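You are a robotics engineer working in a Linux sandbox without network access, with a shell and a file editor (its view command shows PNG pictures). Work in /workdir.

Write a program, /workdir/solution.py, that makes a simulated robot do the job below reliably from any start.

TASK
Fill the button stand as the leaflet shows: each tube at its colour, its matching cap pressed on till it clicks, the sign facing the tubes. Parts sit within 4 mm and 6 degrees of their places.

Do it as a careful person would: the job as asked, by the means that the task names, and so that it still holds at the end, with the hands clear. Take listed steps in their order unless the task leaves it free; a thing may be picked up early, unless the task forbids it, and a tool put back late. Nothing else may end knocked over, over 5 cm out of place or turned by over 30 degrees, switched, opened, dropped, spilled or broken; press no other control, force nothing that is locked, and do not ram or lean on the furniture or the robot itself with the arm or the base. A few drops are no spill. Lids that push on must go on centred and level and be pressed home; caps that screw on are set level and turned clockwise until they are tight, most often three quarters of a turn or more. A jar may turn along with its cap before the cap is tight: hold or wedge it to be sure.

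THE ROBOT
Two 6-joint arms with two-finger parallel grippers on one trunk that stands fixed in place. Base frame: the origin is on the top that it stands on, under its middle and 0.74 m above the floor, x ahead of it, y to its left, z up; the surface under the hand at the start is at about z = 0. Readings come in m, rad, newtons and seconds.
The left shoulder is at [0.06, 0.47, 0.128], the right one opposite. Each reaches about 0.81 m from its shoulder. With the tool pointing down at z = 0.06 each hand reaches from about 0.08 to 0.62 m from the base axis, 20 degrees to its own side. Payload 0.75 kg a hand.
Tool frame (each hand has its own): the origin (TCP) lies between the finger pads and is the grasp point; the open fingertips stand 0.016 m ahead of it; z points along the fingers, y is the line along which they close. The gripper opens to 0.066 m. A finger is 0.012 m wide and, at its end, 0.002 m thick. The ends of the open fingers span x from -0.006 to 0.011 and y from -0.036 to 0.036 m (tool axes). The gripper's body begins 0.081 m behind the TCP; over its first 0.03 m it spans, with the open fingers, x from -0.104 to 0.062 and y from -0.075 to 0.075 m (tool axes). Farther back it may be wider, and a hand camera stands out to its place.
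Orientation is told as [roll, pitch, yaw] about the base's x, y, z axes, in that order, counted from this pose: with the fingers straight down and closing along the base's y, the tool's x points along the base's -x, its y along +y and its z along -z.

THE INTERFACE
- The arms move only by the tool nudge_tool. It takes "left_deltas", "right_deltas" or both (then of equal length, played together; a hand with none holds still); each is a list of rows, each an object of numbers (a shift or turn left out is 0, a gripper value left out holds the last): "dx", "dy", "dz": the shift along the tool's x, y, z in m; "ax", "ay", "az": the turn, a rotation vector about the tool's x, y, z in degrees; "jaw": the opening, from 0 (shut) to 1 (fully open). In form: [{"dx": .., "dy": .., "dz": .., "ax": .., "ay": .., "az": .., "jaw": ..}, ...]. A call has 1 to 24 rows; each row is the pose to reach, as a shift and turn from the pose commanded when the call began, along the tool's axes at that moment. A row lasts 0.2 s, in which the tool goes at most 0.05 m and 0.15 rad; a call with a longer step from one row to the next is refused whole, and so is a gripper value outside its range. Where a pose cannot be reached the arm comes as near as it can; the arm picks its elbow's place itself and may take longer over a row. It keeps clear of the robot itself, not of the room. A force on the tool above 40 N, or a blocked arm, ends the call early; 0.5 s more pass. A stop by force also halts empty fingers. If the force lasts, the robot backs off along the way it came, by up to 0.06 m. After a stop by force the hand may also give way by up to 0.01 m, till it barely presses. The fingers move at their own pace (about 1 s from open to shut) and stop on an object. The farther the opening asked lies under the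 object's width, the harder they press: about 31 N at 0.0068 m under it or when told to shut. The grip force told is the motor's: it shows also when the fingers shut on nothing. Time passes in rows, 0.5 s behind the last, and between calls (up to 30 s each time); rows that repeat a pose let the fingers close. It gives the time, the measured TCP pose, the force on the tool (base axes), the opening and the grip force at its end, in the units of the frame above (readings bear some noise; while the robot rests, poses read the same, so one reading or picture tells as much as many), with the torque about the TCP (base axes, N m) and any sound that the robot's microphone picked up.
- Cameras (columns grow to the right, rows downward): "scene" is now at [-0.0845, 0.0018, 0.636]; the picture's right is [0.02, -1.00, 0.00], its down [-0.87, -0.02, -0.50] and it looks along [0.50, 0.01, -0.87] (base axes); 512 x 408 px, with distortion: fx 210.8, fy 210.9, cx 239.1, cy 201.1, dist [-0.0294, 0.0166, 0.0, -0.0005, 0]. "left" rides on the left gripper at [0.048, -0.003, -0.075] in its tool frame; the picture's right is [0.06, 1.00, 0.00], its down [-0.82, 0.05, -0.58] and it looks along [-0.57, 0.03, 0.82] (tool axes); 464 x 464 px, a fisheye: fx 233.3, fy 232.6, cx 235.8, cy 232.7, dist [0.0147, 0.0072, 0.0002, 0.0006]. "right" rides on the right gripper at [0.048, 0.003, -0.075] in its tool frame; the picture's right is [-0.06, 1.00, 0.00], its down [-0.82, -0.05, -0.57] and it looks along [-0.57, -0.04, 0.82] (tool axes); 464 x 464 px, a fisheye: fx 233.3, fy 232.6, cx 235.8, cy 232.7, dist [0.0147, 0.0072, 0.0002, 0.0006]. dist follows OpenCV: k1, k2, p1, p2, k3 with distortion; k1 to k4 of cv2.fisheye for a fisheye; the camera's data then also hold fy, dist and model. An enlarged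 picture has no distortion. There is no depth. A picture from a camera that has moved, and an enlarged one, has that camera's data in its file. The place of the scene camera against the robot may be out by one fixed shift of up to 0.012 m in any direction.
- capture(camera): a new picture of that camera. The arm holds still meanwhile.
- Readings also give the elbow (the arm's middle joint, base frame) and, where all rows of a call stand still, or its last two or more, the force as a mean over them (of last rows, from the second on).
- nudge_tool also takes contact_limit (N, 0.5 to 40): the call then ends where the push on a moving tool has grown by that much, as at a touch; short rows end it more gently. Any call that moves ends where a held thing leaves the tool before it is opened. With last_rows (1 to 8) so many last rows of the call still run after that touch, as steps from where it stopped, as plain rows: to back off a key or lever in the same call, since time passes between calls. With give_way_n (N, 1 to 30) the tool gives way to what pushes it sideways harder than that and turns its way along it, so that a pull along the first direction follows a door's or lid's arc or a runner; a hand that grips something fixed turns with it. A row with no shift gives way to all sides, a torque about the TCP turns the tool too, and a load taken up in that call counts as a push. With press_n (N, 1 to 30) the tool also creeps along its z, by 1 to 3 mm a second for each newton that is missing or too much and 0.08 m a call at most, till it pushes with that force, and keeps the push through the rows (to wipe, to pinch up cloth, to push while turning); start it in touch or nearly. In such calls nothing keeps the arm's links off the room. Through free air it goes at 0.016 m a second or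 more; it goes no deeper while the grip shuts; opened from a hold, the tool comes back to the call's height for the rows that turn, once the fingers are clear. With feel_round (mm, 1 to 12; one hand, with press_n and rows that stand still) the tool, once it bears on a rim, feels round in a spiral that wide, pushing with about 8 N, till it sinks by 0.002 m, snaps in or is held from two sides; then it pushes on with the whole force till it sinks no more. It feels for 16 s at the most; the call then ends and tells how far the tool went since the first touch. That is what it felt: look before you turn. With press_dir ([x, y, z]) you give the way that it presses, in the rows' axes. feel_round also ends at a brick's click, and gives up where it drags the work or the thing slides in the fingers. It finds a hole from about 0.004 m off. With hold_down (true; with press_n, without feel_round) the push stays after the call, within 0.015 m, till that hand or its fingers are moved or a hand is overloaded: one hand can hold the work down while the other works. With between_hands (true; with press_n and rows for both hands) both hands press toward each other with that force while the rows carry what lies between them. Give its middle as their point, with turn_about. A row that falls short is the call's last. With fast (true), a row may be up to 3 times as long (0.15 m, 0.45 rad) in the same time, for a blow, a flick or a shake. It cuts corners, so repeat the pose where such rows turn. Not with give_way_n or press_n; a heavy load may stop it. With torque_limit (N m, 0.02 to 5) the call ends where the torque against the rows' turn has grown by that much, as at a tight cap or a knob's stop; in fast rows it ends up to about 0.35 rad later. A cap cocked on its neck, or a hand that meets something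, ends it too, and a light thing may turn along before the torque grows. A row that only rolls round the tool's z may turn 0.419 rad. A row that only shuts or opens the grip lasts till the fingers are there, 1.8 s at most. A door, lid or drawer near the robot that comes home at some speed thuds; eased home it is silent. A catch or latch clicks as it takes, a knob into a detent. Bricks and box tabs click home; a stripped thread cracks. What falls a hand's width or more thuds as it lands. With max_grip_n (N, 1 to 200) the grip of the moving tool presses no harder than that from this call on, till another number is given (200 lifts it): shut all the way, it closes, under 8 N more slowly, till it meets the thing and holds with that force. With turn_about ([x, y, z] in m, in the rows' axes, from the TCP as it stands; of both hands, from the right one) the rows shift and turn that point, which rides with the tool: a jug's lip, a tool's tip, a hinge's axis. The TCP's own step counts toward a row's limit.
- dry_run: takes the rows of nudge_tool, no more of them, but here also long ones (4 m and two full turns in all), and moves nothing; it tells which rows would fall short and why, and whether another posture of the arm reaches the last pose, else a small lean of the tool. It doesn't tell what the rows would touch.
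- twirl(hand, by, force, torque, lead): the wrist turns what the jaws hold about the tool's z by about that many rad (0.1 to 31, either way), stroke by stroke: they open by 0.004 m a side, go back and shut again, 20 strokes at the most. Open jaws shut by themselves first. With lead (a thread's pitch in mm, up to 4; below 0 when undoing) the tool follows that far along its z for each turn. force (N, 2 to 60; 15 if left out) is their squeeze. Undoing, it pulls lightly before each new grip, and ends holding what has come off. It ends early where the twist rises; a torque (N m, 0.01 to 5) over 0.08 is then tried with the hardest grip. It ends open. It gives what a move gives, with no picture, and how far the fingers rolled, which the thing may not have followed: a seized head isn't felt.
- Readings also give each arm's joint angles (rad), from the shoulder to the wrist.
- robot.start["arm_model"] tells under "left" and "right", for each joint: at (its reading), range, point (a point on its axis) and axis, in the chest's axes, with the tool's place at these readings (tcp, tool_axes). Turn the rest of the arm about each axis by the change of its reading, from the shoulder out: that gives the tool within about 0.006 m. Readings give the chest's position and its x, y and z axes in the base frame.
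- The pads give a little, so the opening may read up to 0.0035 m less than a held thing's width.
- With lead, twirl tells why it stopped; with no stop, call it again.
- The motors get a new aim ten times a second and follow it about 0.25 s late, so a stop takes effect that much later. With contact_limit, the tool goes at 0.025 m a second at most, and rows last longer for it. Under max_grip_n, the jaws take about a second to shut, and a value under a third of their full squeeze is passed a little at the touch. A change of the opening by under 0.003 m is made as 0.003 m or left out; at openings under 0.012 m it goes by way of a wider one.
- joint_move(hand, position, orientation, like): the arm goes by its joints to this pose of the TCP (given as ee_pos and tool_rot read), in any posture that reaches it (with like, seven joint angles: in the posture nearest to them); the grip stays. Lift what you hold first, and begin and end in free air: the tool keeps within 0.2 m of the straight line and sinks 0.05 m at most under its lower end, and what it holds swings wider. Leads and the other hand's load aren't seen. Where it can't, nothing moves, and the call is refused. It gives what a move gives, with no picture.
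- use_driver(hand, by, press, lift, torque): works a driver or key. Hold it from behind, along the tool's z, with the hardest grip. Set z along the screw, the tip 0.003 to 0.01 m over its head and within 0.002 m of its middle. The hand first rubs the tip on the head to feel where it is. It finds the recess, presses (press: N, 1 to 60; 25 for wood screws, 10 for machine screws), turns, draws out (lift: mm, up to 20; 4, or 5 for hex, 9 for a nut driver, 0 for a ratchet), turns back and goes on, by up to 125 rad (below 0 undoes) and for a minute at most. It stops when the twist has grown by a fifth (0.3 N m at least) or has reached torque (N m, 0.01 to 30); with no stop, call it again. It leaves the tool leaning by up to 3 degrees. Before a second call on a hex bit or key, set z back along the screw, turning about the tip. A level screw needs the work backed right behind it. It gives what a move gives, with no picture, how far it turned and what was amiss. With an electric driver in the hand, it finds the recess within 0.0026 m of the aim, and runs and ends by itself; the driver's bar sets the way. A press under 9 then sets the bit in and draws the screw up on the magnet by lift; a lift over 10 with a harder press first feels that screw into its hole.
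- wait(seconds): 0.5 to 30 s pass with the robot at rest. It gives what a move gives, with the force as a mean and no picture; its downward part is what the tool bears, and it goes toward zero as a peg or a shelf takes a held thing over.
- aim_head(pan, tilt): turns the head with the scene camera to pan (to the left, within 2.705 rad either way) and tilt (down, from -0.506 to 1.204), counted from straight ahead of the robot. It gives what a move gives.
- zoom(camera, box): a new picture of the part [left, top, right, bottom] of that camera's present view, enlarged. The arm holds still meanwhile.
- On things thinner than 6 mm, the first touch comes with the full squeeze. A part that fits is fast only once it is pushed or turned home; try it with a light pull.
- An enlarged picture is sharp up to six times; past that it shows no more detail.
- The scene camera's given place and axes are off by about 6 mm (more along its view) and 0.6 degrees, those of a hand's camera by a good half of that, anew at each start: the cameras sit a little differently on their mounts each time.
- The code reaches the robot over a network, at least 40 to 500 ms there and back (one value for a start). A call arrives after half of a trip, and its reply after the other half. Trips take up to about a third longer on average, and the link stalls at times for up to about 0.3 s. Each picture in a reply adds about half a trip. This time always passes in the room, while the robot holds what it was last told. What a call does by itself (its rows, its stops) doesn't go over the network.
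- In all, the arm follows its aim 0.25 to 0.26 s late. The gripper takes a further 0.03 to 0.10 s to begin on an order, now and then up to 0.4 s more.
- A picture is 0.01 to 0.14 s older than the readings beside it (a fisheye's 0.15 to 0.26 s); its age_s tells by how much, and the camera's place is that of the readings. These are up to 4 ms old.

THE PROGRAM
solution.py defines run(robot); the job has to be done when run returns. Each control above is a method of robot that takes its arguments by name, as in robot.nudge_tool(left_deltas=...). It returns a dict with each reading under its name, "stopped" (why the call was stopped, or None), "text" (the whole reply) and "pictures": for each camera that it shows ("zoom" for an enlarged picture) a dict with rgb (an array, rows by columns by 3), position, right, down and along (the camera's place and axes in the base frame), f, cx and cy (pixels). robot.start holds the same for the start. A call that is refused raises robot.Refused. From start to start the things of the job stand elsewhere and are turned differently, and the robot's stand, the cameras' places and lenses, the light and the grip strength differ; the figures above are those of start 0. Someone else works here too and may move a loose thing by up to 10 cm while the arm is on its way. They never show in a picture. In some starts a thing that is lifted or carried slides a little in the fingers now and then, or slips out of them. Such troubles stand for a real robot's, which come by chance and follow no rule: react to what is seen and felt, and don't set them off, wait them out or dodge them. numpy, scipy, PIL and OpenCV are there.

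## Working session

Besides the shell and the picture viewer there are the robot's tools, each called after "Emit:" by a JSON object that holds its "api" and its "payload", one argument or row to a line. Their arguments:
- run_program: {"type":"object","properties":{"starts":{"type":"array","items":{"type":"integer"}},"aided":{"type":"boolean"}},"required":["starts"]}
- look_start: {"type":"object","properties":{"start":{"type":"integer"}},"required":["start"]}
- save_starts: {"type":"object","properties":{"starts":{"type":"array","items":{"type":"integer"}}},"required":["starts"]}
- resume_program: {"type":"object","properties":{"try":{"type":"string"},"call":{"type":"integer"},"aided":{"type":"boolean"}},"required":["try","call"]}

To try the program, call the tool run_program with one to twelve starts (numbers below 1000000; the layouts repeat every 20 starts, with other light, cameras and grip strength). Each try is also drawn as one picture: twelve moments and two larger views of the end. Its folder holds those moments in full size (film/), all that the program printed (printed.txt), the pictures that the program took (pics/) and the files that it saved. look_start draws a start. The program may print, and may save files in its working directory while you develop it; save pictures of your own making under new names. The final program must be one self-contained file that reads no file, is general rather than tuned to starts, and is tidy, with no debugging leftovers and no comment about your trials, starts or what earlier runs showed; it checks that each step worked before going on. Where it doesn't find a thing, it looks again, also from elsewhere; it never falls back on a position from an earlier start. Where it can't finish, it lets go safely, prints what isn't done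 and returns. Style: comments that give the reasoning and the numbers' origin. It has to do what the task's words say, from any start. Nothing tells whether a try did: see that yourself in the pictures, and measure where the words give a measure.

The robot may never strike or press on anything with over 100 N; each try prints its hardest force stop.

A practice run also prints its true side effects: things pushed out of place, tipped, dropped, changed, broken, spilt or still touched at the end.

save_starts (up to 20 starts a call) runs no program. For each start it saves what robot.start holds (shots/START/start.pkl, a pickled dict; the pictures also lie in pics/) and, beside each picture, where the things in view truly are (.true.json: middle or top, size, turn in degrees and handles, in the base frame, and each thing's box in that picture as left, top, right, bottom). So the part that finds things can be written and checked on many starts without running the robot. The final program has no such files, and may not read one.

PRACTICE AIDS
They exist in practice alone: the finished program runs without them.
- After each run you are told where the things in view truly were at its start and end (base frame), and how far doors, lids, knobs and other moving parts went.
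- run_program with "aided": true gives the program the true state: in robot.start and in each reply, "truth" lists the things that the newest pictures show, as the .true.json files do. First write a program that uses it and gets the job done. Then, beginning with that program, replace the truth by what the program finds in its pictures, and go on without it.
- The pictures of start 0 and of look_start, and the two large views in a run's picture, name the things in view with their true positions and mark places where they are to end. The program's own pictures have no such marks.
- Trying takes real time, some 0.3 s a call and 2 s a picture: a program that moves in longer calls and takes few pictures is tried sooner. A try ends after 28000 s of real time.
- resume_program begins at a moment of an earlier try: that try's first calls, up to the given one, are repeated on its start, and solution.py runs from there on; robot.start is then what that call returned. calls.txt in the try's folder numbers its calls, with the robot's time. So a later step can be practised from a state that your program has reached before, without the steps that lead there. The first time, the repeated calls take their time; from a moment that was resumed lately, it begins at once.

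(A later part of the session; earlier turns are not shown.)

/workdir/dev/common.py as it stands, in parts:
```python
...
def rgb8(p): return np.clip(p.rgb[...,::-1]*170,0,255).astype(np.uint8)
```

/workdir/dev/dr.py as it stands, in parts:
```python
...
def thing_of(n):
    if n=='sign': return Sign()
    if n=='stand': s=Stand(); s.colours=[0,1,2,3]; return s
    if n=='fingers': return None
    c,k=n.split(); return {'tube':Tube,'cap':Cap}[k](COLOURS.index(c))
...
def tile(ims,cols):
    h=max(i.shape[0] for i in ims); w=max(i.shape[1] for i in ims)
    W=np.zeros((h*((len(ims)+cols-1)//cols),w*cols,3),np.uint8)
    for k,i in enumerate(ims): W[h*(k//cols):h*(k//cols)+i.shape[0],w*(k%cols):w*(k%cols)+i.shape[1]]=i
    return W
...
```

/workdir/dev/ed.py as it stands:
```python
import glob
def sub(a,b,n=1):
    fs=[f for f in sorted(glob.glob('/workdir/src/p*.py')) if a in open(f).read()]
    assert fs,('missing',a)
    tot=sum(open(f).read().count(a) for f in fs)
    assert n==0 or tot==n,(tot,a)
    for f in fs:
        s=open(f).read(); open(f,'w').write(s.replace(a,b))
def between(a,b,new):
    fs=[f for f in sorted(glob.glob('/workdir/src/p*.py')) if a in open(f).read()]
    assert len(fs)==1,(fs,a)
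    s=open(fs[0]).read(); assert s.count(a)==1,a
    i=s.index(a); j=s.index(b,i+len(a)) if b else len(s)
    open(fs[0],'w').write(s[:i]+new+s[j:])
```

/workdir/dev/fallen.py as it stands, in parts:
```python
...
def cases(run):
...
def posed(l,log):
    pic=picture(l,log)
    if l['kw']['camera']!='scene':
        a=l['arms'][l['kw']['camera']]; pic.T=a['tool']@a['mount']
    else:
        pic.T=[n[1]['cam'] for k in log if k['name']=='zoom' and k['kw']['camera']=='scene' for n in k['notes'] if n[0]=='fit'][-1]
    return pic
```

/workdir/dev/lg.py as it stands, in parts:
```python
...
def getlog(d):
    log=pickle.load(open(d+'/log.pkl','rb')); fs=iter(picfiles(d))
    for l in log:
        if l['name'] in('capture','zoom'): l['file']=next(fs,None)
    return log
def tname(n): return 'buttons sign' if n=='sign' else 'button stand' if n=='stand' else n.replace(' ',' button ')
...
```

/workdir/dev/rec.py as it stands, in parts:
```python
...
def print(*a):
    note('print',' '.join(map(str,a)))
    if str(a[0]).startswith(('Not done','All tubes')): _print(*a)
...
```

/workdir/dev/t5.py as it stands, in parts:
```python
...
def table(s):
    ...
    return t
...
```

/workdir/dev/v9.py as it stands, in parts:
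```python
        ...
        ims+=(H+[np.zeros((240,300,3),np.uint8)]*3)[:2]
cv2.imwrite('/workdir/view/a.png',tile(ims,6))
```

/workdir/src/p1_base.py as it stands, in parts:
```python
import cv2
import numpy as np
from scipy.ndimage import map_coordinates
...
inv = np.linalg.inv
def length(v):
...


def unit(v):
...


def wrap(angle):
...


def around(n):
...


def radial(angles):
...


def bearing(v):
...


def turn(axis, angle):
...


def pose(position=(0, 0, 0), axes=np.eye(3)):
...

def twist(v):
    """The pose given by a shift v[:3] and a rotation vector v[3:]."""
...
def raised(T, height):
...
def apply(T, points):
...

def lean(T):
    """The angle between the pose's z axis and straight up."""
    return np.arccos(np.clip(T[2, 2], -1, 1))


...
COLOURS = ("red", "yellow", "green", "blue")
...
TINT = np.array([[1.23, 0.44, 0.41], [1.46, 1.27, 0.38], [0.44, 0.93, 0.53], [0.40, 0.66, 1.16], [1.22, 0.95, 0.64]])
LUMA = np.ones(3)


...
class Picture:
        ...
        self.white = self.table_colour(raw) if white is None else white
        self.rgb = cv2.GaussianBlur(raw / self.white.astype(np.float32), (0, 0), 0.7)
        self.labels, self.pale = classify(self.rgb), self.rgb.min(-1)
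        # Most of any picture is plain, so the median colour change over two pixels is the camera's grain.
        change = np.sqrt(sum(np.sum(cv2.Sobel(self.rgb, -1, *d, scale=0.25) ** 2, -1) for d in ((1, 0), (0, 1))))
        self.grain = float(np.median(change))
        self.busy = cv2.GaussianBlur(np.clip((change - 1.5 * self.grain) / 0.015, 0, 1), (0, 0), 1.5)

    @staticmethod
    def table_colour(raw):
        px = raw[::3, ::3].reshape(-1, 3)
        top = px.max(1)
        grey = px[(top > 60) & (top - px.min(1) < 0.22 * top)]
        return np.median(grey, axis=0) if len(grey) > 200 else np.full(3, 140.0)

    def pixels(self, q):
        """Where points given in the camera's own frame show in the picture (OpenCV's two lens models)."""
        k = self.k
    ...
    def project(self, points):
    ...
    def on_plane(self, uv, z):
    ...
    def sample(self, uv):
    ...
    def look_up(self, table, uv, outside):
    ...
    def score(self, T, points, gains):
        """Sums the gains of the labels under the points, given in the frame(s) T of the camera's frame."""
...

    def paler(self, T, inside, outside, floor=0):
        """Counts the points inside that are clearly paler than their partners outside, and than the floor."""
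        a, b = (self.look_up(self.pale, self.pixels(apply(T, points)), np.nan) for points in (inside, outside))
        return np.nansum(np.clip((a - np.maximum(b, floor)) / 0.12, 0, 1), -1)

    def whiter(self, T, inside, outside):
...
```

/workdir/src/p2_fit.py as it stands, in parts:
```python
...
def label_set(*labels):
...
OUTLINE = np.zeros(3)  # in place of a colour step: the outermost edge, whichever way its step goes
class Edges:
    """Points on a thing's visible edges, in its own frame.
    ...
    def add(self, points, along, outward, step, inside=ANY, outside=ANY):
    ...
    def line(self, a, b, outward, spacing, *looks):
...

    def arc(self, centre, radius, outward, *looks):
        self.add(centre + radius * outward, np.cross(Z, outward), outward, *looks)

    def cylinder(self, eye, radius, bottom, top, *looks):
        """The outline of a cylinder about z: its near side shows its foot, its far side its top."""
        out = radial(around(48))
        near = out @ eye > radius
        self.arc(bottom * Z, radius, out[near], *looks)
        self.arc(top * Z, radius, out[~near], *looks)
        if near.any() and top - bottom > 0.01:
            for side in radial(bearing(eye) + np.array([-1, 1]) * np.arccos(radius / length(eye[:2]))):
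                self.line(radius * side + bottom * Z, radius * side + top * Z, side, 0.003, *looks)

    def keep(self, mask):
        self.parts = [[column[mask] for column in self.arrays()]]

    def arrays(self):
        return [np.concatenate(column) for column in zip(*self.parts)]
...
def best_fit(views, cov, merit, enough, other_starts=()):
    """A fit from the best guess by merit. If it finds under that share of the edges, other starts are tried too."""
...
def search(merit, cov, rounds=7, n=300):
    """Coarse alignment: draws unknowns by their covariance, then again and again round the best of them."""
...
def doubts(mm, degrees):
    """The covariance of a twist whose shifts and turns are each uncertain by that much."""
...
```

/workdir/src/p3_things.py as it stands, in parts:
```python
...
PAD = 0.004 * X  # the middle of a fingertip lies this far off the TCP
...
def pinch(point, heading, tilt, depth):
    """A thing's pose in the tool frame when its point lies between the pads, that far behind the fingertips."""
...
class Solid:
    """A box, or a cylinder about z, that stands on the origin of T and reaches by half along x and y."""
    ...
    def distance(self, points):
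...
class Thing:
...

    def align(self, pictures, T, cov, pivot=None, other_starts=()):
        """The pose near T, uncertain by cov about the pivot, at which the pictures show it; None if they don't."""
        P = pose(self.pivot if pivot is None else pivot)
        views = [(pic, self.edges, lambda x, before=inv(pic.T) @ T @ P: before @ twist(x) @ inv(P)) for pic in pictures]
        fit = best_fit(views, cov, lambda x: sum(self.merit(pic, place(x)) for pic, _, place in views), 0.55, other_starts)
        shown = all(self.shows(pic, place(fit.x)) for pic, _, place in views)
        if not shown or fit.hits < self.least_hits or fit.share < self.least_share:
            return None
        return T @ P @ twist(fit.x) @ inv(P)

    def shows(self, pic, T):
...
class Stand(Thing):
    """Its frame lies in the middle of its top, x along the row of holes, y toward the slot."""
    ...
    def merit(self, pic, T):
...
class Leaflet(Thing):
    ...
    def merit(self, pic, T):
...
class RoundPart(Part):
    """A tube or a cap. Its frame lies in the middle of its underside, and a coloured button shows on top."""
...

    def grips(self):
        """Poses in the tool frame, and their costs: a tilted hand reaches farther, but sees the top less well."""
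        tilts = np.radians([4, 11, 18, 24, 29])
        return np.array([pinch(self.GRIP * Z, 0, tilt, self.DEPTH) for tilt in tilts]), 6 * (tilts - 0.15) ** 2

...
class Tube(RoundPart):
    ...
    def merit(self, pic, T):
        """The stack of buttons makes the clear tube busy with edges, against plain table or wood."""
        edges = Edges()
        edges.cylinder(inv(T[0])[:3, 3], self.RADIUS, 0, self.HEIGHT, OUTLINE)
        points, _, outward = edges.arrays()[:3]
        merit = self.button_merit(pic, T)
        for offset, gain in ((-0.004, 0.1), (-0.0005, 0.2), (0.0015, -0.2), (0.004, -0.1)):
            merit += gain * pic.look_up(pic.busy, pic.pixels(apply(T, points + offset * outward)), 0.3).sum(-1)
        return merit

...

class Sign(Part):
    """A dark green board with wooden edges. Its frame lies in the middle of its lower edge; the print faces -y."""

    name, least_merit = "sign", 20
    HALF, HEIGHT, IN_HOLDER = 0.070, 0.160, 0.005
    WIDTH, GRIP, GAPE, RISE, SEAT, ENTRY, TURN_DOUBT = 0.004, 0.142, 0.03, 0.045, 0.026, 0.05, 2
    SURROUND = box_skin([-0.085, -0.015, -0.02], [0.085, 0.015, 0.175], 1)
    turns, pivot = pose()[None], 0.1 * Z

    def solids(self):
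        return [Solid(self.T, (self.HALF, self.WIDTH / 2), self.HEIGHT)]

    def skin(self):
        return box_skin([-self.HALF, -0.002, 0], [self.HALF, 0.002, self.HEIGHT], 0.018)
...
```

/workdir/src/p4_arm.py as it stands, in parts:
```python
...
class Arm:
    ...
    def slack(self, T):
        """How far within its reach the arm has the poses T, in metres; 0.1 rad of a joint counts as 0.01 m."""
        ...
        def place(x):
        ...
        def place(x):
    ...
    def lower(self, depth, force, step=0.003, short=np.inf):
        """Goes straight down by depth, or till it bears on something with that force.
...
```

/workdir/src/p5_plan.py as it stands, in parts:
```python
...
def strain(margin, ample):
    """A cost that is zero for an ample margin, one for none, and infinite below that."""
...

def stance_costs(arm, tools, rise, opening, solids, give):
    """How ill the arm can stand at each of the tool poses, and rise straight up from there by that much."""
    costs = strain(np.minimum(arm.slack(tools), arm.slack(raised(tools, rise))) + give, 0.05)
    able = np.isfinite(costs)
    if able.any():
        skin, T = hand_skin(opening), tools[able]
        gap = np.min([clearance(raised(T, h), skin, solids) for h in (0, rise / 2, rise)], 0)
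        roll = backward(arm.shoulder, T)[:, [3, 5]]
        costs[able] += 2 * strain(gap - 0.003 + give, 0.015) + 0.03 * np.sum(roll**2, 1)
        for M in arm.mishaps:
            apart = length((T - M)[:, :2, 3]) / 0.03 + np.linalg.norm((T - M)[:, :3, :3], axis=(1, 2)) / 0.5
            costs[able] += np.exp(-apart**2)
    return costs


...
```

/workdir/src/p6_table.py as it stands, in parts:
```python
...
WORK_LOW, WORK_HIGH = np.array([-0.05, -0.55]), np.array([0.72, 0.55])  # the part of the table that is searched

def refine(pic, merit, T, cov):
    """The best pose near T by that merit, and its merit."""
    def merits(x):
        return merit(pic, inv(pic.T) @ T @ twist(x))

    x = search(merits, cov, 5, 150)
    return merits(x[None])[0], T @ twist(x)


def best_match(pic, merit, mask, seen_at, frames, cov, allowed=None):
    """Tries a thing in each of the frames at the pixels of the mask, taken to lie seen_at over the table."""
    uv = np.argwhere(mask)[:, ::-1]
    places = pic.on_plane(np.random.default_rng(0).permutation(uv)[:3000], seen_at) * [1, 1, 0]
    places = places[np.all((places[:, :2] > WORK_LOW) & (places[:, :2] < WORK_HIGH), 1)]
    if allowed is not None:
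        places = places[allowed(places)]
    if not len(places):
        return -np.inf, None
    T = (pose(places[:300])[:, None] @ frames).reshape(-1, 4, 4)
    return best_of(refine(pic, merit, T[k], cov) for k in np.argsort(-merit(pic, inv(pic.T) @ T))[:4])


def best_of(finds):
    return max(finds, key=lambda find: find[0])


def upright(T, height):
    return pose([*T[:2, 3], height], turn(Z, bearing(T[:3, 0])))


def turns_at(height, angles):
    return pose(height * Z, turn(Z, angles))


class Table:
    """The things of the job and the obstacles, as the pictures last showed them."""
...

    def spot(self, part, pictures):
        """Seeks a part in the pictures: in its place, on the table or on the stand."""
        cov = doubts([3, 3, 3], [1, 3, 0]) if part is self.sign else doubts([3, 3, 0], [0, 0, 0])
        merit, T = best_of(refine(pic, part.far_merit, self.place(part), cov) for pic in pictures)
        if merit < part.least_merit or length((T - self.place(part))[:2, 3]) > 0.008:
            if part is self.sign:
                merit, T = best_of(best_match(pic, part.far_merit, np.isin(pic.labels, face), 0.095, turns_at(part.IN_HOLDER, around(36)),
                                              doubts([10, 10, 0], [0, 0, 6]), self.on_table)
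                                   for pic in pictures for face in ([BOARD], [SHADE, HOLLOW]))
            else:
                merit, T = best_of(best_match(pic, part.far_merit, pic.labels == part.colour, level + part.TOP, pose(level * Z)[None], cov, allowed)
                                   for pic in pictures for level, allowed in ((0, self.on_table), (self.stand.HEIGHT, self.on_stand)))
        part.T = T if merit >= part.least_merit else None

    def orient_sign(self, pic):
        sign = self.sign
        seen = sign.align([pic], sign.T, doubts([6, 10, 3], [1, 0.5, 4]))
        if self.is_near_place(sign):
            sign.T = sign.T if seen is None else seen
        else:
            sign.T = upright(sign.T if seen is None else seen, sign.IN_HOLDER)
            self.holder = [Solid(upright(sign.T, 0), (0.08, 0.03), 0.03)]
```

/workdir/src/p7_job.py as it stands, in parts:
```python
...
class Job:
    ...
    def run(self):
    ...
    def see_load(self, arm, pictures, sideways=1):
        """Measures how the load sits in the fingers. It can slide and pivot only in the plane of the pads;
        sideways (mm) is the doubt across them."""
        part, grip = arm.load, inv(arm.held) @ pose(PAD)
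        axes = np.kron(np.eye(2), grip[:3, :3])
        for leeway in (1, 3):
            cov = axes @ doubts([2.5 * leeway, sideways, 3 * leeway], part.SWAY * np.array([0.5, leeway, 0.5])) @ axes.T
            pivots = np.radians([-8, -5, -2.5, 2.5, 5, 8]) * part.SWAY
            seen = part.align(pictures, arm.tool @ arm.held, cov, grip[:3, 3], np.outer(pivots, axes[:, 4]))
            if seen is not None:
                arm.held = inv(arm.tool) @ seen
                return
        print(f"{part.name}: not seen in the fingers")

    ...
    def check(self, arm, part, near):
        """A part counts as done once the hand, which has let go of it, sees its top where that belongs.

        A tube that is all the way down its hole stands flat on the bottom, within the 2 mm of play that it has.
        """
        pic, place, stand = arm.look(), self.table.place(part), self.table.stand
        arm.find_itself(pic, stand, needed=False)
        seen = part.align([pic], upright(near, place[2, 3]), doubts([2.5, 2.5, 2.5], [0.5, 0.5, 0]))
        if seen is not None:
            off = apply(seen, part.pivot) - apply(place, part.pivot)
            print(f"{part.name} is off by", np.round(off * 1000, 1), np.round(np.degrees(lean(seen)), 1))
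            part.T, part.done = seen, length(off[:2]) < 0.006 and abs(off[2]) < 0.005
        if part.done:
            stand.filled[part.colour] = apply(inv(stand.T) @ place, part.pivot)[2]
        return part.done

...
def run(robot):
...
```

```bash
cd /workdir/dev && python3 - <<'E'
from ed import *
# ---- doubts are told in a frame of their own
sub('''def lean(T):
    """The angle between the pose's z axis and straight up."""
    return np.arccos(np.clip(T[2, 2], -1, 1))
''','''def nudged(T, x, about):
    """The pose T, moved by the twist x of the frame about."""
    return about @ twist(x) @ inv(about) @ T


def upright(T, height):
    """The level pose at that height with the place and the turn that T has, seen from above."""
    return pose([*T[:2, 3], height], turn(Z, bearing(T[:3, 1]) - np.pi / 2))


def tumbles(T):
    """By how many quarter turns the pose has tipped over."""
    return round(np.arccos(np.clip(T[2, 2], -1, 1)) / (np.pi / 2))
''')
sub('''def upright(T, height):
    return pose([*T[:2, 3], height], turn(Z, bearing(T[:3, 0])))


def turns_at(height, angles):
    return pose(height * Z, turn(Z, angles))


''','')
sub('''def nudged(T, x, about):''','''def turns_at(height, angles):
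    return pose(height * Z, turn(Z, angles))


def nudged(T, x, about):''')
between("    def align(self, pictures, T, cov, pivot=None","        fit = best_fit(views",'''    def align(self, pictures, T, cov, about=None, other_starts=()):
        """The pose near T at which the pictures show it, or None. T is uncertain by cov in the frame about, which
        is a level one at the thing's pivot unless it is given."""
        if about is None:
            about = upright(T @ pose(self.pivot), apply(T, self.pivot)[2])
        views = [(pic, self.edges, lambda x, eye=inv(pic.T): eye @ nudged(T, x, about)) for pic in pictures]
''')
sub("        return T @ P @ twist(fit.x) @ inv(P)\n","        return nudged(T, fit.x, about)\n")
between("        part, grip = arm.load, inv(arm.held) @ pose(PAD)","            if seen is not None:\n                arm.held",'''        part = arm.load
        pivots = np.outer(np.radians([-8, -5, -2.5, 2.5, 5, 8]) * part.SWAY, np.eye(6)[4])
        for leeway in (1, 3):
            cov = doubts([2.5 * leeway, sideways, 3 * leeway], part.SWAY * np.array([0.5, leeway, 0.5]))
            seen = part.align(pictures, arm.tool @ arm.held, cov, arm.tool @ pose(PAD), pivots)
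''')
between("def refine(pic, merit, T, cov):","def best_of(",'''def refine(pic, merit, T, cov):
    """The merit of the best pose near T, and that pose; cov holds in a level frame."""
    about = upright(T, T[2, 3])

    def merits(x):
        return merit(pic, inv(pic.T) @ nudged(T, x, about))

    x = search(merits, cov, 5, 150)
    return merits(x[None])[0], nudged(T, x, about)


def best_match(pic, merit, mask, seen_at, frames, cov, allowed=None, tries=300):
    """Tries a thing in each of the frames at pixels of the mask, taken to lie seen_at over the table."""
    uv = np.argwhere(mask)[:, ::-1]
    places = pic.on_plane(np.random.default_rng(0).permutation(uv)[:10 * tries], seen_at) * [1, 1, 0]
    places = places[np.all((places[:, :2] > WORK_LOW) & (places[:, :2] < WORK_HIGH), 1)]
    if allowed is not None:
        places = places[allowed(places)]
    if not len(places):
        return -np.inf, None
    T = (pose(places[:tries])[:, None] @ frames).reshape(-1, 4, 4)
    return best_of(refine(pic, merit, T[k], cov) for k in np.argsort(-merit(pic, inv(pic.T) @ T))[:4])


''')
sub(", np.round(np.degrees(lean(seen)), 1))",")")
# ---- outlines from any side
between("    def arc(self, centre, radius, outward, *looks):","    def keep(",'''    def arc(self, centre, radius, outward, *looks):
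        self.add(centre + radius * outward, np.cross(Z, outward), outward, *looks)

    def cylinder(self, eye, radius, bottom, top, *looks):
        """The outline of a cylinder about z: the far edge of an end that shows, the near edge of one that doesn't."""
        out = radial(around(48))
        near = out @ eye > radius
        for z, way in ((bottom, -Z), (top, Z)):
            if (eye - z * Z) @ way > 0:
                self.arc(z * Z, radius, out[~near], *looks)
            else:
                self.add(z * Z + radius * out[near], np.cross(Z, out[near]), way, *looks)
        if near.any() and top - bottom > 0.01:
            for side in radial(bearing(eye) + np.array([-1, 1]) * np.arccos(radius / length(eye[:2]))):
                self.line(radius * side + bottom * Z, radius * side + top * Z, side, 0.003, *looks)

''')
# ---- pastel
sub("LUMA = np.ones(3)\n",'''# Through a tube's wall the buttons look pale: their red, green and blue over the mean of the three.
PASTEL = np.array([[1.168, 0.920, 0.912], [1.140, 1.039, 0.821], [0.970, 1.068, 0.962], [0.931, 0.961, 1.108]])
LUMA = np.ones(3)
''')
sub('''    @staticmethod
    def table_colour(raw):''','''    @cached_property
    def pastel(self):
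        """For each colour, how like the side of its tube each pixel is: from 0, as for the table, to 1."""
        rgb = cv2.GaussianBlur(self.rgb, (0, 0), 1.5)
        shares = rgb / (rgb.mean(-1, keepdims=True) + 1e-3)
        return [np.maximum(0, 1 - length(shares - tint) / length(tint - 1)) * (self.pale > 0.4) for tint in PASTEL]

    @staticmethod
    def table_colour(raw):''')
sub("import cv2\nimport numpy","from functools import cached_property\n\nimport cv2\nimport numpy")
sub('''    def paler(self, T, inside, outside, floor=0):''','''    def total(self, table, T, points, outside=0):
        return self.look_up(table, self.pixels(apply(T, np.reshape(points, (-1, 3)))), outside).sum(-1)

    def paler(self, T, inside, outside, floor=0):''')
sub("merit += gain * pic.look_up(pic.busy, pic.pixels(apply(T, points + offset * outward)), 0.3).sum(-1)","merit += gain * pic.total(pic.busy, T, points + offset * outward, 0.3)")
E
grep -n "lean(" ../src/*.py; sed -n '/^class RoundPart/,/^class Sign/p' ../src/p3_things.py | head -5; cat t3.py
```

```text
class RoundPart(Part):
    """A tube or a cap. Its frame lies in the middle of its underside, and a coloured button shows on top."""

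    BUTTON, GAPE, TURN_DOUBT = 0.0125, 0.022, 0
    clicked = True  # a tube needs no click
from common import *
import time
exec(source('1','2','3','4','5','6'))
class FL:
    def __init__(s,sh): s.sh=sh; s.k=0
    def capture(s,c): return Picture(load(s.sh[0][0]))
    def zoom(s,c,whole,pts):
        p=Picture(load(s.sh[[3,1,2,4][s.k]][0]),whole.white); s.k+=1; p.T=whole.T; return p
for s in range(10):
    log,sh=shots(f'runs/005_start{s}'); tr=truth0(s); t=Table(FL(sh)); t0=time.time(); t.survey([])
    S=pose(tr['button stand']['centre'][:2]+[.04],turn(Z,np.radians(tr['button stand']['yaw'])))
    off=(t.stand.T-S)[:2,3]
    o=f'{s} {time.time()-t0:.1f}s off {(off*1e3).round()} yaw {np.degrees(wrap(bearing(t.stand.T[:3,0])-bearing(S[:3,0]))):.1f} |'
    for p in t.parts:
        n='buttons sign' if p is t.sign else p.name.replace(' ',' button ')
        o+=f' {p.least_merit:.0f}:'+('None' if p.T is None else '%.0f'%(1e3*length(p.T[:2,3]-off-tr[n]['centre'][:2])))
    o+=' syaw %.1f'%np.degrees(wrap(bearing(t.sign.T[:3,0])-np.radians(tr['buttons sign']['yaw'])))
    L=pose(tr['leaflet']['centre'][:2]+[0],turn(Z,np.radians(tr['leaflet']['yaw'])))@pose(-.08*Y)
    print(o,'leaf %.0f'%t.leaflet.least_merit,None if t.leaflet.T is None else (untwist(inv(L)@pose([*-off,0])@t.leaflet.T)[[0,1,5]]*[1e3,1e3,57]).round())
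```

```bash
cd /workdir/dev && python3 - <<'E'
from ed import *
sub("np.cross(Z, out[near]), way, *looks)","np.cross(Z, out[near]), way + out[near], *looks)")
between("class RoundPart(Part):","class Sign(Part):",'''class RoundPart(Part):
    """A tube or a cap. Its frame lies in the middle of its underside, and a coloured button shows on top.

    One that has fallen lies on its side, with its x axis straight down, or upside down.
    """

    BUTTON, GAPE = 0.0125, 0.022
    clicked = True  # a tube needs no click
    turns = turns_at(0, around(24))

    def __init__(self, colour):
        self.colour, self.name = colour, f"{COLOURS[colour]} {type(self).__name__.lower()}"
        self.pivot = self.TOP * Z
        lying = turns_at(self.RADIUS, around(12)) @ pose(axes=turn(Y, np.pi / 2)) @ pose(-self.HEIGHT / 2 * Z)
        self.rests = [pose()[None], lying, pose(self.HEIGHT * Z, turn(Y, np.pi))[None]]  # by their tumbles

    def solids(self):
        return [Solid(self.T, (self.RADIUS, self.RADIUS), self.HEIGHT, True)]

    def skin(self):
        return np.concatenate([self.RADIUS * radial(around(10)) + z * Z for z in np.arange(0, self.HEIGHT, 0.018)])

    def doubt(self, T, mm, height):
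        return doubts([mm, mm, height], [0.5, 0.5, 1.5 * mm * (tumbles(T) == 1)])

    def grips(self, T):
        """Poses in the tool frame for taking it at T, and their costs.

        For an upright one, a tilted hand reaches farther but sees the top less well. A fallen one is best taken so
        that the hand can tip it back by a quarter turn, and set it down so without touching the table.
        """
        if not tumbles(T):
            tilts = np.radians([4, 11, 18, 24, 29])
            return np.array([pinch(self.GRIP * Z, 0, tilt, self.DEPTH) for tilt in tilts]), 6 * (tilts - 0.15) ** 2
        grips = np.array([pinch((self.GRIP - 0.001) * Z, 0, tilt, 0.005) for tilt in around(72)])
        tools = self.rests[tumbles(T) - 1][0] @ self.turns @ inv(grips)[:, None]
        return grips, np.minimum(table_costs(tools).min(1), 4)

    def ring(self, pic, T, radius, gains):
        return pic.score(T, self.TOP * Z + radius * radial(around(12)), gains)

    def button_merit(self, pic, T):
        return sum(self.ring(pic, T, radius, {self.colour: gain})
                   for radius, gain in ((0.006, 0.5), (0.0105, 0.5), (0.015, -0.4), (0.02, -0.2)))

    def white_ring(self, pic, T):
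        out = radial(around(12))
        return pic.whiter(T, 0.016 * out + (self.TOP - 0.003) * Z, 0.026 * out + (self.TOP - 0.003) * Z)

    def end_merit(self, pic, T):
        """Which end is which: the button shows if the top is toward the camera, and never on the underside."""
        facing = np.clip(4 * unit(inv(T)[..., :3, 3] - self.HEIGHT / 2 * Z)[..., 2], -1, 1)
        top, bottom = (pic.score(T, z * Z + 0.006 * radial(around(12)), {self.colour: 1}) for z in (self.TOP, 0.003))
        return np.where(facing > 0, facing * (top - 4), facing * bottom) / 2

    def merit(self, pic, T):
        return (self.upright_merit, self.lying_merit, self.upturned_merit)[tumbles(pic.T @ T[0])](pic, T)

    def shows(self, pic, T):
        """In the hand's shadow a green button is as dark as the sign's board."""
        if tumbles(pic.T @ T):
            return self.merit(pic, T[None])[0] > 0.6 * self.least_merit
        return self.ring(pic, T, 0.008, {self.colour: 1, BOARD: self.colour == GREEN}) >= 4


class Tube(RoundPart):
    RADIUS, BORE, HEIGHT, TOP = 0.016, 0.015, 0.090, 0.0855
    WIDTH, GRIP, DEPTH, RISE, SEAT, ENTRY = 0.032, 0.070, 0.014, 0.052, Stand.HOLE_DEPTH, 0.108
    least_merit = 8

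    def edges(self, eye):
        edges, out, colour = Edges(), radial(around(48)), label_set(self.colour)
        edges.cylinder(eye, self.RADIUS, 0, self.HEIGHT, OUTLINE, ~label_set(HOLLOW, BLACK))
        if eye[2] > self.HEIGHT:
            # The rim is paler than what shows through the mouth, most of all in the channel that the colour lacks.
            edges.arc(self.HEIGHT * Z, self.BORE, out, -np.eye(3)[TINT[self.colour].argmin()])
            # The top button may lie a millimetre off the axis, so only a few points of its far edge count.
            far = out[::3][out[::3] @ unit(eye * [1, 1, 0]) < -0.2]
            edges.arc(self.TOP * Z, self.BUTTON, far, TINT[self.colour] - 1, colour, ~colour)
        return edges

    def clues(self, pic):
        return pic.pastel[self.colour] > 0.5

    def outline_merit(self, pic, T):
        """The stack of buttons makes the clear tube busy with edges, against plain table or wood."""
        edges = Edges()
        edges.cylinder(inv(T[0])[:3, 3], self.RADIUS, 0, self.HEIGHT, OUTLINE)
        points, _, outward = edges.arrays()[:3]
        return sum(gain * pic.total(pic.busy, T, points + offset * unit(outward), 0.3)
                   for offset, gain in ((-0.004, 0.1), (-0.0005, 0.2), (0.0015, -0.2), (0.004, -0.1)))

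    def upright_merit(self, pic, T):
        return self.button_merit(pic, T) + self.outline_merit(pic, T)

    def lying_merit(self, pic, T):
        """A pastel band, with none beside it and beyond its ends."""
        band = [[0, y, z] for y in (-0.009, 0, 0.009) for z in np.linspace(0.004, 0.083, 9)]
        beside = [[0, y, z] for y in (-0.026, -0.018, 0.018, 0.026) for z in np.linspace(0.004, 0.083, 5)]
        beside += [[0, y, z] for y in (-0.006, 0.006) for z in (-0.016, -0.008, 0.095, 0.103)]
        pastel = pic.pastel[self.colour]
        return pic.total(pastel, T, band) - pic.total(pastel, T, beside) + self.end_merit(pic, T)

    def upturned_merit(self, pic, T):
        return self.outline_merit(pic, T)

    def far_merit(self, pic, T):
        """From afar an upright tube is a button without a white ring, with a dull stack under it."""
        return (self.button_merit(pic, T) - 0.5 * self.white_ring(pic, T)
                + pic.score(T, np.linspace(0.03, 0.06, 4)[:, None] * Z, {WOOD: -0.5}))


class Cap(RoundPart):
    RADIUS, BORE, BODY, HEIGHT, TOP = 0.019, 0.0162, 0.016, 0.0194, 0.0194
    WIDTH, GRIP, DEPTH, RISE, SEAT, ENTRY = 0.038, 0.0105, 0.007, 0.04, 0.014, 0.065
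    SWAY, least_hits, least_merit, clicked = 0.3, 25, 13, False

    def edges(self, eye):
        edges, colour = Edges(), label_set(self.colour)
        edges.cylinder(eye, self.RADIUS, 0, self.BODY, OUTLINE)
        if eye[2] > self.BODY:
            edges.cylinder(eye, self.BUTTON, self.BODY, self.TOP, TINT[self.colour] - 1.3, colour, ~colour)
        if eye[2] < 0:
            edges.arc(0 * Z, self.BORE, radial(around(48)), -LUMA)
        return edges

    def clues(self, pic):
        return cv2.dilate(np.uint8(pic.pale > 1.15), np.ones((21, 21))) > 0

    def upright_merit(self, pic, T):
        return self.button_merit(pic, T)

    def lying_merit(self, pic, T):
        """The top of its wall is a well lit strip, paler than its ends and the table."""
        arc = self.RADIUS * radial(np.pi + np.linspace(-0.9, 0.9, 7))
        strip = sum(pic.paler(T, arc + inside * Z, arc + outside * Z, 0.8)
                    for inside, outside in ((0.002, -0.003), (0.005, -0.008), (0.014, 0.019), (0.011, 0.024)))
        return 0.6 * strip + self.end_merit(pic, T)

    def upturned_merit(self, pic, T):
        """Its rim is a pale ring, with no colour in it."""
        out = radial(around(20))
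        rim = np.minimum(*(pic.paler(T, 0.0176 * out, radius * out, 0.8) for radius in (0.0135, 0.023)))
        return rim + pic.score(T, 0.006 * out, dict.fromkeys((RED, YELLOW, GREEN, BLUE, HOLLOW, BLACK, BOARD), -0.5))

    def far_merit(self, pic, T):
        return self.button_merit(pic, T) + 0.5 * self.white_ring(pic, T)


''')
sub("    WIDTH, GRIP, GAPE, RISE, SEAT, ENTRY, TURN_DOUBT = 0.004, 0.142, 0.03, 0.045, 0.026, 0.05, 2","    WIDTH, GRIP, GAPE, RISE, SEAT, ENTRY = 0.004, 0.142, 0.03, 0.045, 0.026, 0.05")
sub('''    def grips(self):
        """Poses in the tool frame, and their costs. The hand takes the top edge''','''    def doubt(self, T, mm, height):
        return doubts([mm, mm, height], [0.5, 0.5, 2])

    def grips(self, T):
        """Poses in the tool frame, and their costs. The hand takes the top edge''')
sub('''def stance_costs(arm, tools, rise, opening, solids, give):
    """How ill the arm can stand at each of the tool poses, and rise straight up from there by that much."""
    costs = strain(np.minimum(arm.slack(tools), arm.slack(raised(tools, rise))) + give, 0.05)
''','''def table_costs(tools):
    """The hand works with its jaws level, and its body over the table."""
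    lowest = (tools[..., 2, :3] @ BODY.T).min(-1) + tools[..., 2, 3]
    return np.where(np.abs(tools[..., 2, 1]) < 0.13, strain(lowest - 0.005, 0.025), np.inf)


def stance_costs(arm, tools, rise, opening, solids, give):
    """How ill the arm can stand at each of the tool poses, and rise straight up from there by that much."""
    costs = table_costs(tools) + strain(np.minimum(arm.slack(tools), arm.slack(raised(tools, rise))) + give, 0.05)
''')
E
cat > t9.py <<'E'
# detection of fallen parts in the fixture's pictures
import sys; args=sys.argv[1:]; sys.argv=['x']
from fallen import *
from multiprocessing import Pool
import time
def one(run):
    log,C=cases(run); out=[]
    for l,P in C:
        if l['name']=='capture' and l['kw']['camera']=='scene' or not P or 'grasp' in l['where']: continue
        pic=posed(l,log); hand=l['kw']['camera']!='scene'
        for nm,T in P.items():
            th=thing_of(nm); k=tumbles(T); c=apply(T,th.HEIGHT/2*Z)
            if not pic.shows(pic.project(c),30) or hand and (length(c-pic.T[:3,3])>.27 or pic.project(c)[1]>250): continue
            if hand and nm!=list(P)[-1]: continue
            res=[]
            for j,rest in enumerate(th.rests):
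                m=th.merit if j else th.far_merit
                fr=pose(c*[1,1,0]+(c[2]>.035)*.04*Z)@rest
                fr=(pose([[x,y,0] for x in np.arange(-.06,.061,.006) for y in np.arange(-.06,.061,.006)])[:,None]@fr).reshape(-1,4,4)
                if j==2 and 'tube' in nm: res.append((0,None)); continue
                res.append(best_of(refine(pic,m,fr[i],doubts([3,3,1],[0,0,8*(j==1)])) for i in np.argsort(-m(pic,inv(pic.T)@fr))[:4]))
            S=res[k][1]; e=apply(S,th.HEIGHT/2*Z)-c; a=np.degrees(wrap(bearing(S[:3,2])-bearing(T[:3,2])))*(k==1)
            out.append((nm.split()[1],k,'hand' if hand else 'close' if l['where']=='' else 'far',run[-2:],l['n'],nm,[r[0] for r in res],length(e[:2])*1e3,a))
    return out
R=sum(Pool(2).map(one,args),[]); pickle.dump(R,open('t9.pkl','wb'))
for key in sorted({r[:3] for r in R}):
    G=[r for r in R if r[:3]==key]; M=np.array([r[6] for r in G]); k=key[1]
    print(key,len(G),'merits lo/med/hi',*[f(np.percentile(M[:,j],[0,50,100]),1,0) for j in range(3)],'err',f(np.percentile([r[7] for r in G],[50,90,100])),'yaw',f(np.percentile([abs(r[8]) for r in G],[50,80,90,100]),1,0))
E
time python3 t9.py 015_start4 015_start8 015_start12
```

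```text
('cap', 0, 'close') 5 merits lo/med/hi [18 18 18] [9 11 16] [4 5 12] err [1.2 1.8 2.1] yaw [0 0 0 0]
('cap', 0, 'far') 18 merits lo/med/hi [18 18 18] [9 11 16] [4 5 9] err [0.8 2.8 2.9] yaw [0 0 0 0]
('cap', 0, 'hand') 12 merits lo/med/hi [16 18 18] [9 12 13] [3 5 11] err [2.6 5.0 5.8] yaw [0 0 0 0]
('cap', 1, 'close') 2 merits lo/med/hi [8 8 8] [21 21 21] [5 5 5] err [1.7 1.8 1.8] yaw [4 4 4 4]
('cap', 1, 'far') 2 merits lo/med/hi [7 7 8] [21 21 21] [5 5 6] err [2.8 4.4 4.8] yaw [6 6 6 7]
('cap', 1, 'hand') 3 merits lo/med/hi [3 5 8] [17 18 21] [5 5 5] err [3.9 4.1 4.1] yaw [3 6 7 8]
('cap', 2, 'close') 8 merits lo/med/hi [4 4 9] [13 13 15] [16 20 20] err [1.2 2.7 2.8] yaw [0 0 0 0]
('cap', 2, 'far') 15 merits lo/med/hi [4 9 9] [12 15 15] [16 17 20] err [1.8 3.1 3.2] yaw [0 0 0 0]
('cap', 2, 'hand') 18 merits lo/med/hi [2 3 8] [10 13 14] [15 20 20] err [1.8 4.0 5.0] yaw [0 0 0 0]
('tube', 1, 'close') 14 merits lo/med/hi [0 0 1] [17 23 27] [0 0 0] err [3.8 6.9 9.8] yaw [87 178 179 180]
('tube', 1, 'far') 86 merits lo/med/hi [0 0 0] [17 22 27] [0 0 0] err [3.5 7.0 9.7] yaw [5 177 178 180]
('tube', 1, 'hand') 35 merits lo/med/hi [0 0 2] [11 17 23] [0 0 0] err [5.4 10.3 12.0] yaw [174 178 179 180]
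real	0m30.106s
user	0m46.084s
sys	0m0.824s
```

```bash
cd /workdir/dev && cat > t10.py <<'E'
import sys; args=sys.argv[1:]; sys.argv=['x']
from fallen import *
ims=[];seen=set()
for run in args:
    log,C=cases(run)
    for l,P in C:
        if l['name']=='capture' and l['kw']['camera']=='scene' or not P or 'grasp' in l['where']: continue
        pic=posed(l,log); hand=l['kw']['camera']!='scene'
        for nm,T in P.items():
            if 'tube' not in nm: continue
            th=thing_of(nm); c=apply(T,.045*Z)
            if not pic.shows(pic.project(c),40) or hand and (length(c-pic.T[:3,3])>.3 or pic.project(c)[1]>250): continue
            fa=unit(apply(inv(T),pic.T[:3,3])-.045*Z)[2]; key=(run,nm,hand,round(fa*5))
            if key in seen or abs(fa)<.3: continue
            seen.add(key)
            uv=pic.project(apply(T,(.088 if fa>0 else .002)*Z)); r=max(8,length(pic.project(apply(T,[.016*Y,-.016*Y]))[0]-pic.project(c))*0+.03/length(c-pic.T[:3,3])*pic.f[0])
            im=cv2.warpAffine(rgb8(pic),np.array([[60/r,0,60-60/r*uv[0]],[0,60/r,60-60/r*uv[1]]]),(120,120),flags=cv2.INTER_CUBIC)
            cv2.putText(im,'%.2f%s'%(fa,'h'*hand),(2,12),0,.45,(0,255,255),1); ims.append((nm,fa,im))
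cv2.imwrite('/workdir/view/a.png',tile([i[2] for i in sorted(ims,key=lambda i:i[:2])],14))
E
python3 t10.py 015_start4 015_start8 015_start12
```

```text
(no output)
```

View /workdir/view/a.png

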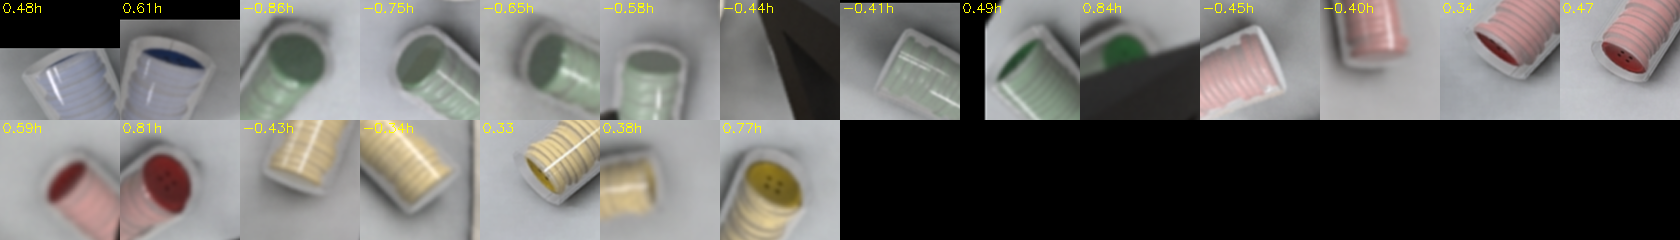

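```bash
cd /workdir/dev && python3 - <<'E'
from ed import *
sub('''        self.rests = [pose()[None], lying, pose(self.HEIGHT * Z, turn(Y, np.pi))[None]]  # by their tumbles
''','''        upturned = pose(self.HEIGHT * Z, turn(Y, np.pi))[None]
        self.rests = [pose()[None], lying, upturned][:self.RESTS]  # the ways it can rest on the table, by their tumbles
''')
sub('''    def merit(self, pic, T):
        return (self.upright_merit, self.lying_merit, self.upturned_merit)[tumbles(pic.T @ T[0])](pic, T)

''','')
sub("    least_merit = 8\n","    RESTS, least_merit, sure_merit = 2, 8, 9\n")
sub("    SWAY, least_hits, least_merit, clicked = 0.3, 25, 13, False","    SWAY, RESTS, least_hits, least_merit, sure_merit, clicked = 0.3, 3, 25, 13, 17, False")
between("    def outline_merit(self, pic, T):","    def lying_merit(self, pic, T):\n        \"\"\"A pastel",'''    def merit(self, pic, T):
        """The stack of buttons makes the clear tube busy with edges, against plain table or wood."""
        if tumbles(pic.T @ T[0]):
            return self.lying_merit(pic, T)
        edges = Edges()
        edges.cylinder(inv(T[0])[:3, 3], self.RADIUS, 0, self.HEIGHT, OUTLINE)
        points, _, outward = edges.arrays()[:3]
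        return self.button_merit(pic, T) + sum(gain * pic.total(pic.busy, T, points + offset * unit(outward), 0.3)
                                               for offset, gain in ((-0.004, 0.1), (-0.0005, 0.2), (0.0015, -0.2), (0.004, -0.1)))

''')
sub('''        return pic.total(pastel, T, band) - pic.total(pastel, T, beside) + self.end_merit(pic, T)

    def upturned_merit(self, pic, T):
        return self.outline_merit(pic, T)
''','''        return 0.6 * (pic.total(pastel, T, band) - pic.total(pastel, T, beside)) + self.end_merit(pic, T)
''')
sub('''    def upright_merit(self, pic, T):
        return self.button_merit(pic, T)
''','''    def merit(self, pic, T):
        return (self.button_merit, self.lying_merit, self.upturned_merit)[tumbles(pic.T @ T[0])](pic, T)
''')
sub("return 0.6 * strip + self.end_merit(pic, T)","return 0.55 * strip + self.end_merit(pic, T)")
between("    def spot(self, part, pictures):","    def orient_sign(",'''    def spot(self, part, pictures):
        """Seeks a part in the pictures: in its place, else on the table or on the stand."""
        cov = doubts([3, 3, 3], [1, 3, 0]) if part is self.sign else doubts([3, 3, 0], [0, 0, 0])
        merit, T = best_of(refine(pic, part.far_merit, self.place(part), cov) for pic in pictures)
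        if merit < part.least_merit or length((T - self.place(part))[:2, 3]) > 0.008:
            merit, T = best_of((self.spot_sign if part is self.sign else self.spot_round)(part, pic) for pic in pictures)
            if part is not self.sign and merit < part.sure_merit:
                merit, T = best_of([(merit, T), *(find for pic in pictures for find in self.spot_fallen(part, pic))])
        part.T = T if merit >= part.least_merit else None

    def spot_sign(self, sign, pic):
        return best_of(best_match(pic, sign.far_merit, np.isin(pic.labels, face), 0.095, turns_at(sign.IN_HOLDER, around(36)),
                                  doubts([10, 10, 0], [0, 0, 6]), self.on_table) for face in ([BOARD], [SHADE, HOLLOW]))

    def spot_round(self, part, pic):
        return best_of(best_match(pic, part.far_merit, pic.labels == part.colour, level + part.TOP, pose(level * Z)[None],
                                  doubts([3, 3, 0], [0, 0, 0]), allowed)
                       for level, allowed in ((0, self.on_table), (self.stand.HEIGHT, self.on_stand)))

    def spot_fallen(self, part, pic):
        """The best find for each way and level that the part may have fallen to, clear of the other things."""
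        solids = self.solids(part)
        for level, allowed in ((0, self.on_table), (self.stand.HEIGHT, self.on_stand)):
            def free(places):
                return allowed(places) & np.all([solid.distance(places + (level + 0.015) * Z) > 0.007 for solid in solids], 0)

            for rest in part.rests[1:]:
                cov = part.doubt(rest[0], 3, 1)
                merit, T = best_match(pic, part.merit, part.clues(pic), level + 0.018, raised(rest, level), cov, free, 1000)
                yield merit, T
                if T is not None and tumbles(T) == 1:
                    yield refine(pic, part.merit, nudged(T, np.r_[0, 0, 0, np.pi * Z], pose(part.middle(T))), cov)

''')
sub('''    def doubt(self, T, mm, height):
        return doubts([mm, mm, height], [0.5, 0.5, 1.5''','''    def middle(self, T):
        return apply(T, self.HEIGHT / 2 * Z)

    def doubt(self, T, mm, height):
        return doubts([mm, mm, height], [0.5, 0.5, 1.5''')
E
cat > t11.py <<'E'
# whole spot() on the fixture's survey pictures
import sys; args=sys.argv[1:]; sys.argv=['x']
from fallen import *
from multiprocessing import Pool
import time
def one(run):
    log,C=cases(run); out=[]; D={l['n']:P for l,P in C}; tr={}; t=Table(None); t.stand.colours=[0,1,2,3]
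    starts=[l['n'] for l in log if l['name']=='capture' and l['where'].endswith('survey')][3:]
    for n in starts[::2]+starts[-1:]:
        for l in log[:n+3]: tr.update({x['name']:x for x in l['truth'] or []})
        l=log[n+1]; pics=[posed(k,log) for k in log[n+1:n+3]]; t.stand.T=l['stand']
        s=tr['button stand']; M=l['stand']@inv(pose(s['centre'][:2]+[.04],turn(Z,np.radians(s['yaw']))))
        t.leaflet.T=M@pose(tr['leaflet']['centre'][:2]+[0],turn(Z,np.radians(tr['leaflet']['yaw'])))@pose(-.08*Y)
        o=f'{run[-2:]} {n}'; t0=time.time()
        for p in t.parts[:8]:
            t.spot(p,pics); x=tr[tname(p.name)]; k=round(x['tilt']/90)
            if p.T is None: o+=f' [{k} NONE]'; continue
            e=length((p.middle(p.T)-apply(M,x['centre']))[:2])*1e3; P=D[l['n']].get(p.name)
            o+=f' {k}{"" if tumbles(p.T)==k else ">>%d"%tumbles(p.T)}:{e:.0f}'+('f' if k==1 and P[:3,2]@p.T[:3,2]<0 else '')
            if k:
                T=p.T; p.T=None; m=max(t.spot_round(p,pic)[0] for pic in pics); p.T=T; o+=f'(u{m:.0f})'
        out.append(o+' %.0fs'%(time.time()-t0))
    return out
print('\n'.join(sum(Pool(2).map(one,args),[])))
E
time python3 t11.py 015_start4 015_start8 015_start12
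```

```text
t4 34 0:6 0>>1:13 0:4 0:4 0:3 0:3 0:2 0:3 2s
t4 95 1:5(u8) 1:4(u6) 0:4 0:4 0:3 0:3 0:2 0:3 2s
t4 154 1:5(u8) 1:4(u6) 1>>0:457f(u9) 1:7f(u7) 0:3 0:3 0:2 0:3 3s
t4 212 1:5(u4) 1:6(u8) 1>>0:512(u9) 1:8f(u7) 2:2(u9) 0:1 0:2 0:4 4s
t4 274 1:6(u4) 1:7(u8) 1>>0:512(u9) 1:8f(u5) 2:134(u9) 0:1 2:140(u10) 2:129(u8) 6s
t4 274 1:6(u4) 1:7(u8) 1>>0:512(u9) 1:8f(u5) 2:134(u9) 0:1 2:140(u10) 2:129(u8) 5s
t8 34 0:1 0:2 0:4 0:1 0:2 0:2 0:2 0:2 2s
t8 97 1:1(u8) 1:6f(u7) 0:3 0:3 0:2 0:2 0:2 0:3 3s
t8 156 1:1(u8) 1:6f(u7) 1:2(u8) 1:5f(u7) 0:2 0:2 0:2 0:2 4s
t8 216 1:1(u8) 1:6f(u7) 1:2(u8) 1:5f(u7) 0:2 0:0 0:1 0:3 4s
t8 275 1:1(u7) 1:6f(u7) 1:3(u8) 1:5f(u6) 1>>2:93(u8) 0:0 0:1 2>>1:93(u7) 5s
t8 275 1:1(u7) 1:6f(u7) 1:3(u8) 1:5f(u6) 1>>2:93(u8) 0:0 0:1 2>>1:93(u7) 5s
12 34 0:1 0:3 0:1 0:2 0:1 0:1 0:2 0:2 1s
12 95 1:3f(u8) 1:1(u9) 0:2 0:1 0:2 0:1 0:2 0:2 2s
12 156 1:3f(u8) 1:1(u9) 1>>0:568f(u9) 1:1f(u7) 0:2 0:1 0:2 0:2 3s
12 215 1:3f(u8) 1:1(u9) 1>>0:526f(u10) 1:1f(u7) 0:2 0:2 0:2 0:2 2s
12 273 1:3f(u8) 1:1(u9) 1>>0:525(u10) 1:1f(u7) 2:1(u8) 0:2 2:2(u10) 0:2 4s
12 273 1:3f(u8) 1:1(u9) 1>>0:525(u10) 1:1f(u7) 2:1(u8) 0:2 2:2(u10) 0:2 4s
real	0m40.275s
user	1m1.417s
sys	0m0.871s
```

```bash
cd /workdir/dev && python3 - <<'E'
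import sys; sys.argv=['x']
from fallen import *
R={}
for d in sorted(glob.glob('/workdir/runs/012*')):
    log=getlog(d); tr={}
    n=[l['n'] for l in log if l['name']=='capture' and l['where'].endswith('survey')][0]
    for l in log[:n+3]: tr.update({x['name']:x for x in l['truth'] or []})
    l=log[n+1]; pic=posed(l,log)
    s=tr['button stand']; M=l['stand']@inv(pose(s['centre'][:2]+[.04],turn(Z,np.radians(s['yaw']))))
    for c in range(4):
        t=Tube(c); T=M@pose(tr[tname(t.name)]['centre'][:2]+[0])
        m,T=refine(pic,t.far_merit,T,doubts([3,3,0],[0,0,0]))
        uv=pic.project(apply(T,np.linspace(.012,.045,6)[:,None]*Z)); px=pic.sample(uv).mean(0)
        R.setdefault(c,[]).append([*(px/px.mean()),px.mean(),pic.look_up(pic.pastel[c],uv,0).mean(),m])
for c in R: A=np.array(R[c]); print(c,f(np.median(A,0),1,3),f(A.min(0),1,2),f(A.max(0),1,2))
E
```

```text
0 [1.160 0.924 0.921 0.586 0.903 11.662] [1.14 0.91 0.91 0.46 0.66 10.82] [1.18 0.94 0.93 0.68 0.94 12.00]
1 [1.140 1.045 0.815 0.647 0.916 11.000] [1.13 1.04 0.79 0.49 0.28 9.94] [1.16 1.06 0.83 0.75 0.95 11.89]
2 [0.956 1.061 0.978 0.575 0.710 11.491] [0.93 1.06 0.97 0.45 0.34 10.45] [0.97 1.11 0.98 0.74 0.80 11.96]
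3 [0.923 0.963 1.115 0.580 0.835 11.443] [0.89 0.95 1.08 0.42 0.00 10.49] [0.94 0.98 1.16 0.66 0.93 12.00]
```

```bash
cd /workdir/dev && python3 - <<'E'
from ed import *
sub("(self.pale > 0.4) for tint","(self.pale > 0.3) for tint")
sub("+ pic.score(T, np.linspace(0.03, 0.06, 4)[:, None] * Z, {WOOD: -0.5}))","+ pic.total(pic.pastel[self.colour], T, np.linspace(0.012, 0.047, 8)[:, None] * Z))")
sub("with a dull stack under it","with a pastel stack under it")
sub("RESTS, least_merit, sure_merit = 2, 8, 9","RESTS, least_merit, sure_merit = 2, 12, 14")
sub("return 0.6 * (pic.total(pastel, T, band) - pic.total(pastel, T, beside)) + self.end_merit(pic, T)","return 0.85 * (pic.total(pastel, T, band) - pic.total(pastel, T, beside)) + self.end_merit(pic, T)")
E
sed -i "s/            if k:$/            if k or isinstance(p,Tube):/; s/+starts\[-1:\]//" t11.py; python3 t11.py 015_start4 015_start8 015_start12
```

```text
t4 34 0:6(u19) 0:5(u18) 0:4(u17) 0:5(u18) 0:3 0:3 0:2 0:3 2s
t4 95 1:7(u8) 1:4(u9) 0:4(u17) 0:5(u19) 0:3 0:3 0:2 0:3 3s
t4 154 1:5(u8) 1:5(u9) 1:4f(u11) 1:7f(u8) 0:3 0:3 0:2 0:3 3s
t4 212 1:7(u7) 1:6(u11) 1:4f(u10) 1:8f(u8) 2:2(u9) 0:1 0:2 0:4 4s
t4 274 1:7(u6) 1:5(u11) 1:4f(u10) 1:8f(u7) 2:134(u9) 0:1 2:140(u10) 2:129(u8) 6s
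t8 34 0:2(u18) 0:2(u19) 0:4(u17) 0:3(u18) 0:2 0:2 0:2 0:2 2s
t8 97 1:0(u9) 1:5f(u10) 0:4(u17) 0:3(u18) 0:2 0:2 0:2 0:3 3s
t8 156 1:1(u9) 1:7f(u10) 1:4(u8) 1:6f(u8) 0:2 0:2 0:2 0:2 4s
t8 216 1:1(u9) 1:6f(u12) 1:2(u8) 1:6f(u8) 0:2 0:0 0:1 0:3 4s
t8 275 1:1(u9) 1:5f(u12) 1:3(u8) 1:6f(u7) 1>>2:93(u8) 0:0 0:1 2>>1:93(u7) 5s
12 34 0:1(u18) 0:2(u19) 0:1(u17) 0:2(u18) 0:1 0:1 0:2 0:2 2s
12 95 1:4f(u9) 1:2f(u10) 0:1(u17) 0:2(u19) 0:2 0:1 0:2 0:2 3s
12 156 1:3f(u9) 1:1f(u10) 1:4f(u11) 1:2f(u8) 0:2 0:1 0:2 0:2 3s
12 215 1:4f(u9) 1:1f(u10) 1:4f(u10) 1:2f(u7) 0:2 0:2 0:2 0:2 3s
12 273 1:3f(u9) 1:0f(u10) 1:3f(u11) 1:2f(u7) 2:1(u8) 0:2 2:2(u10) 0:2 4s
```

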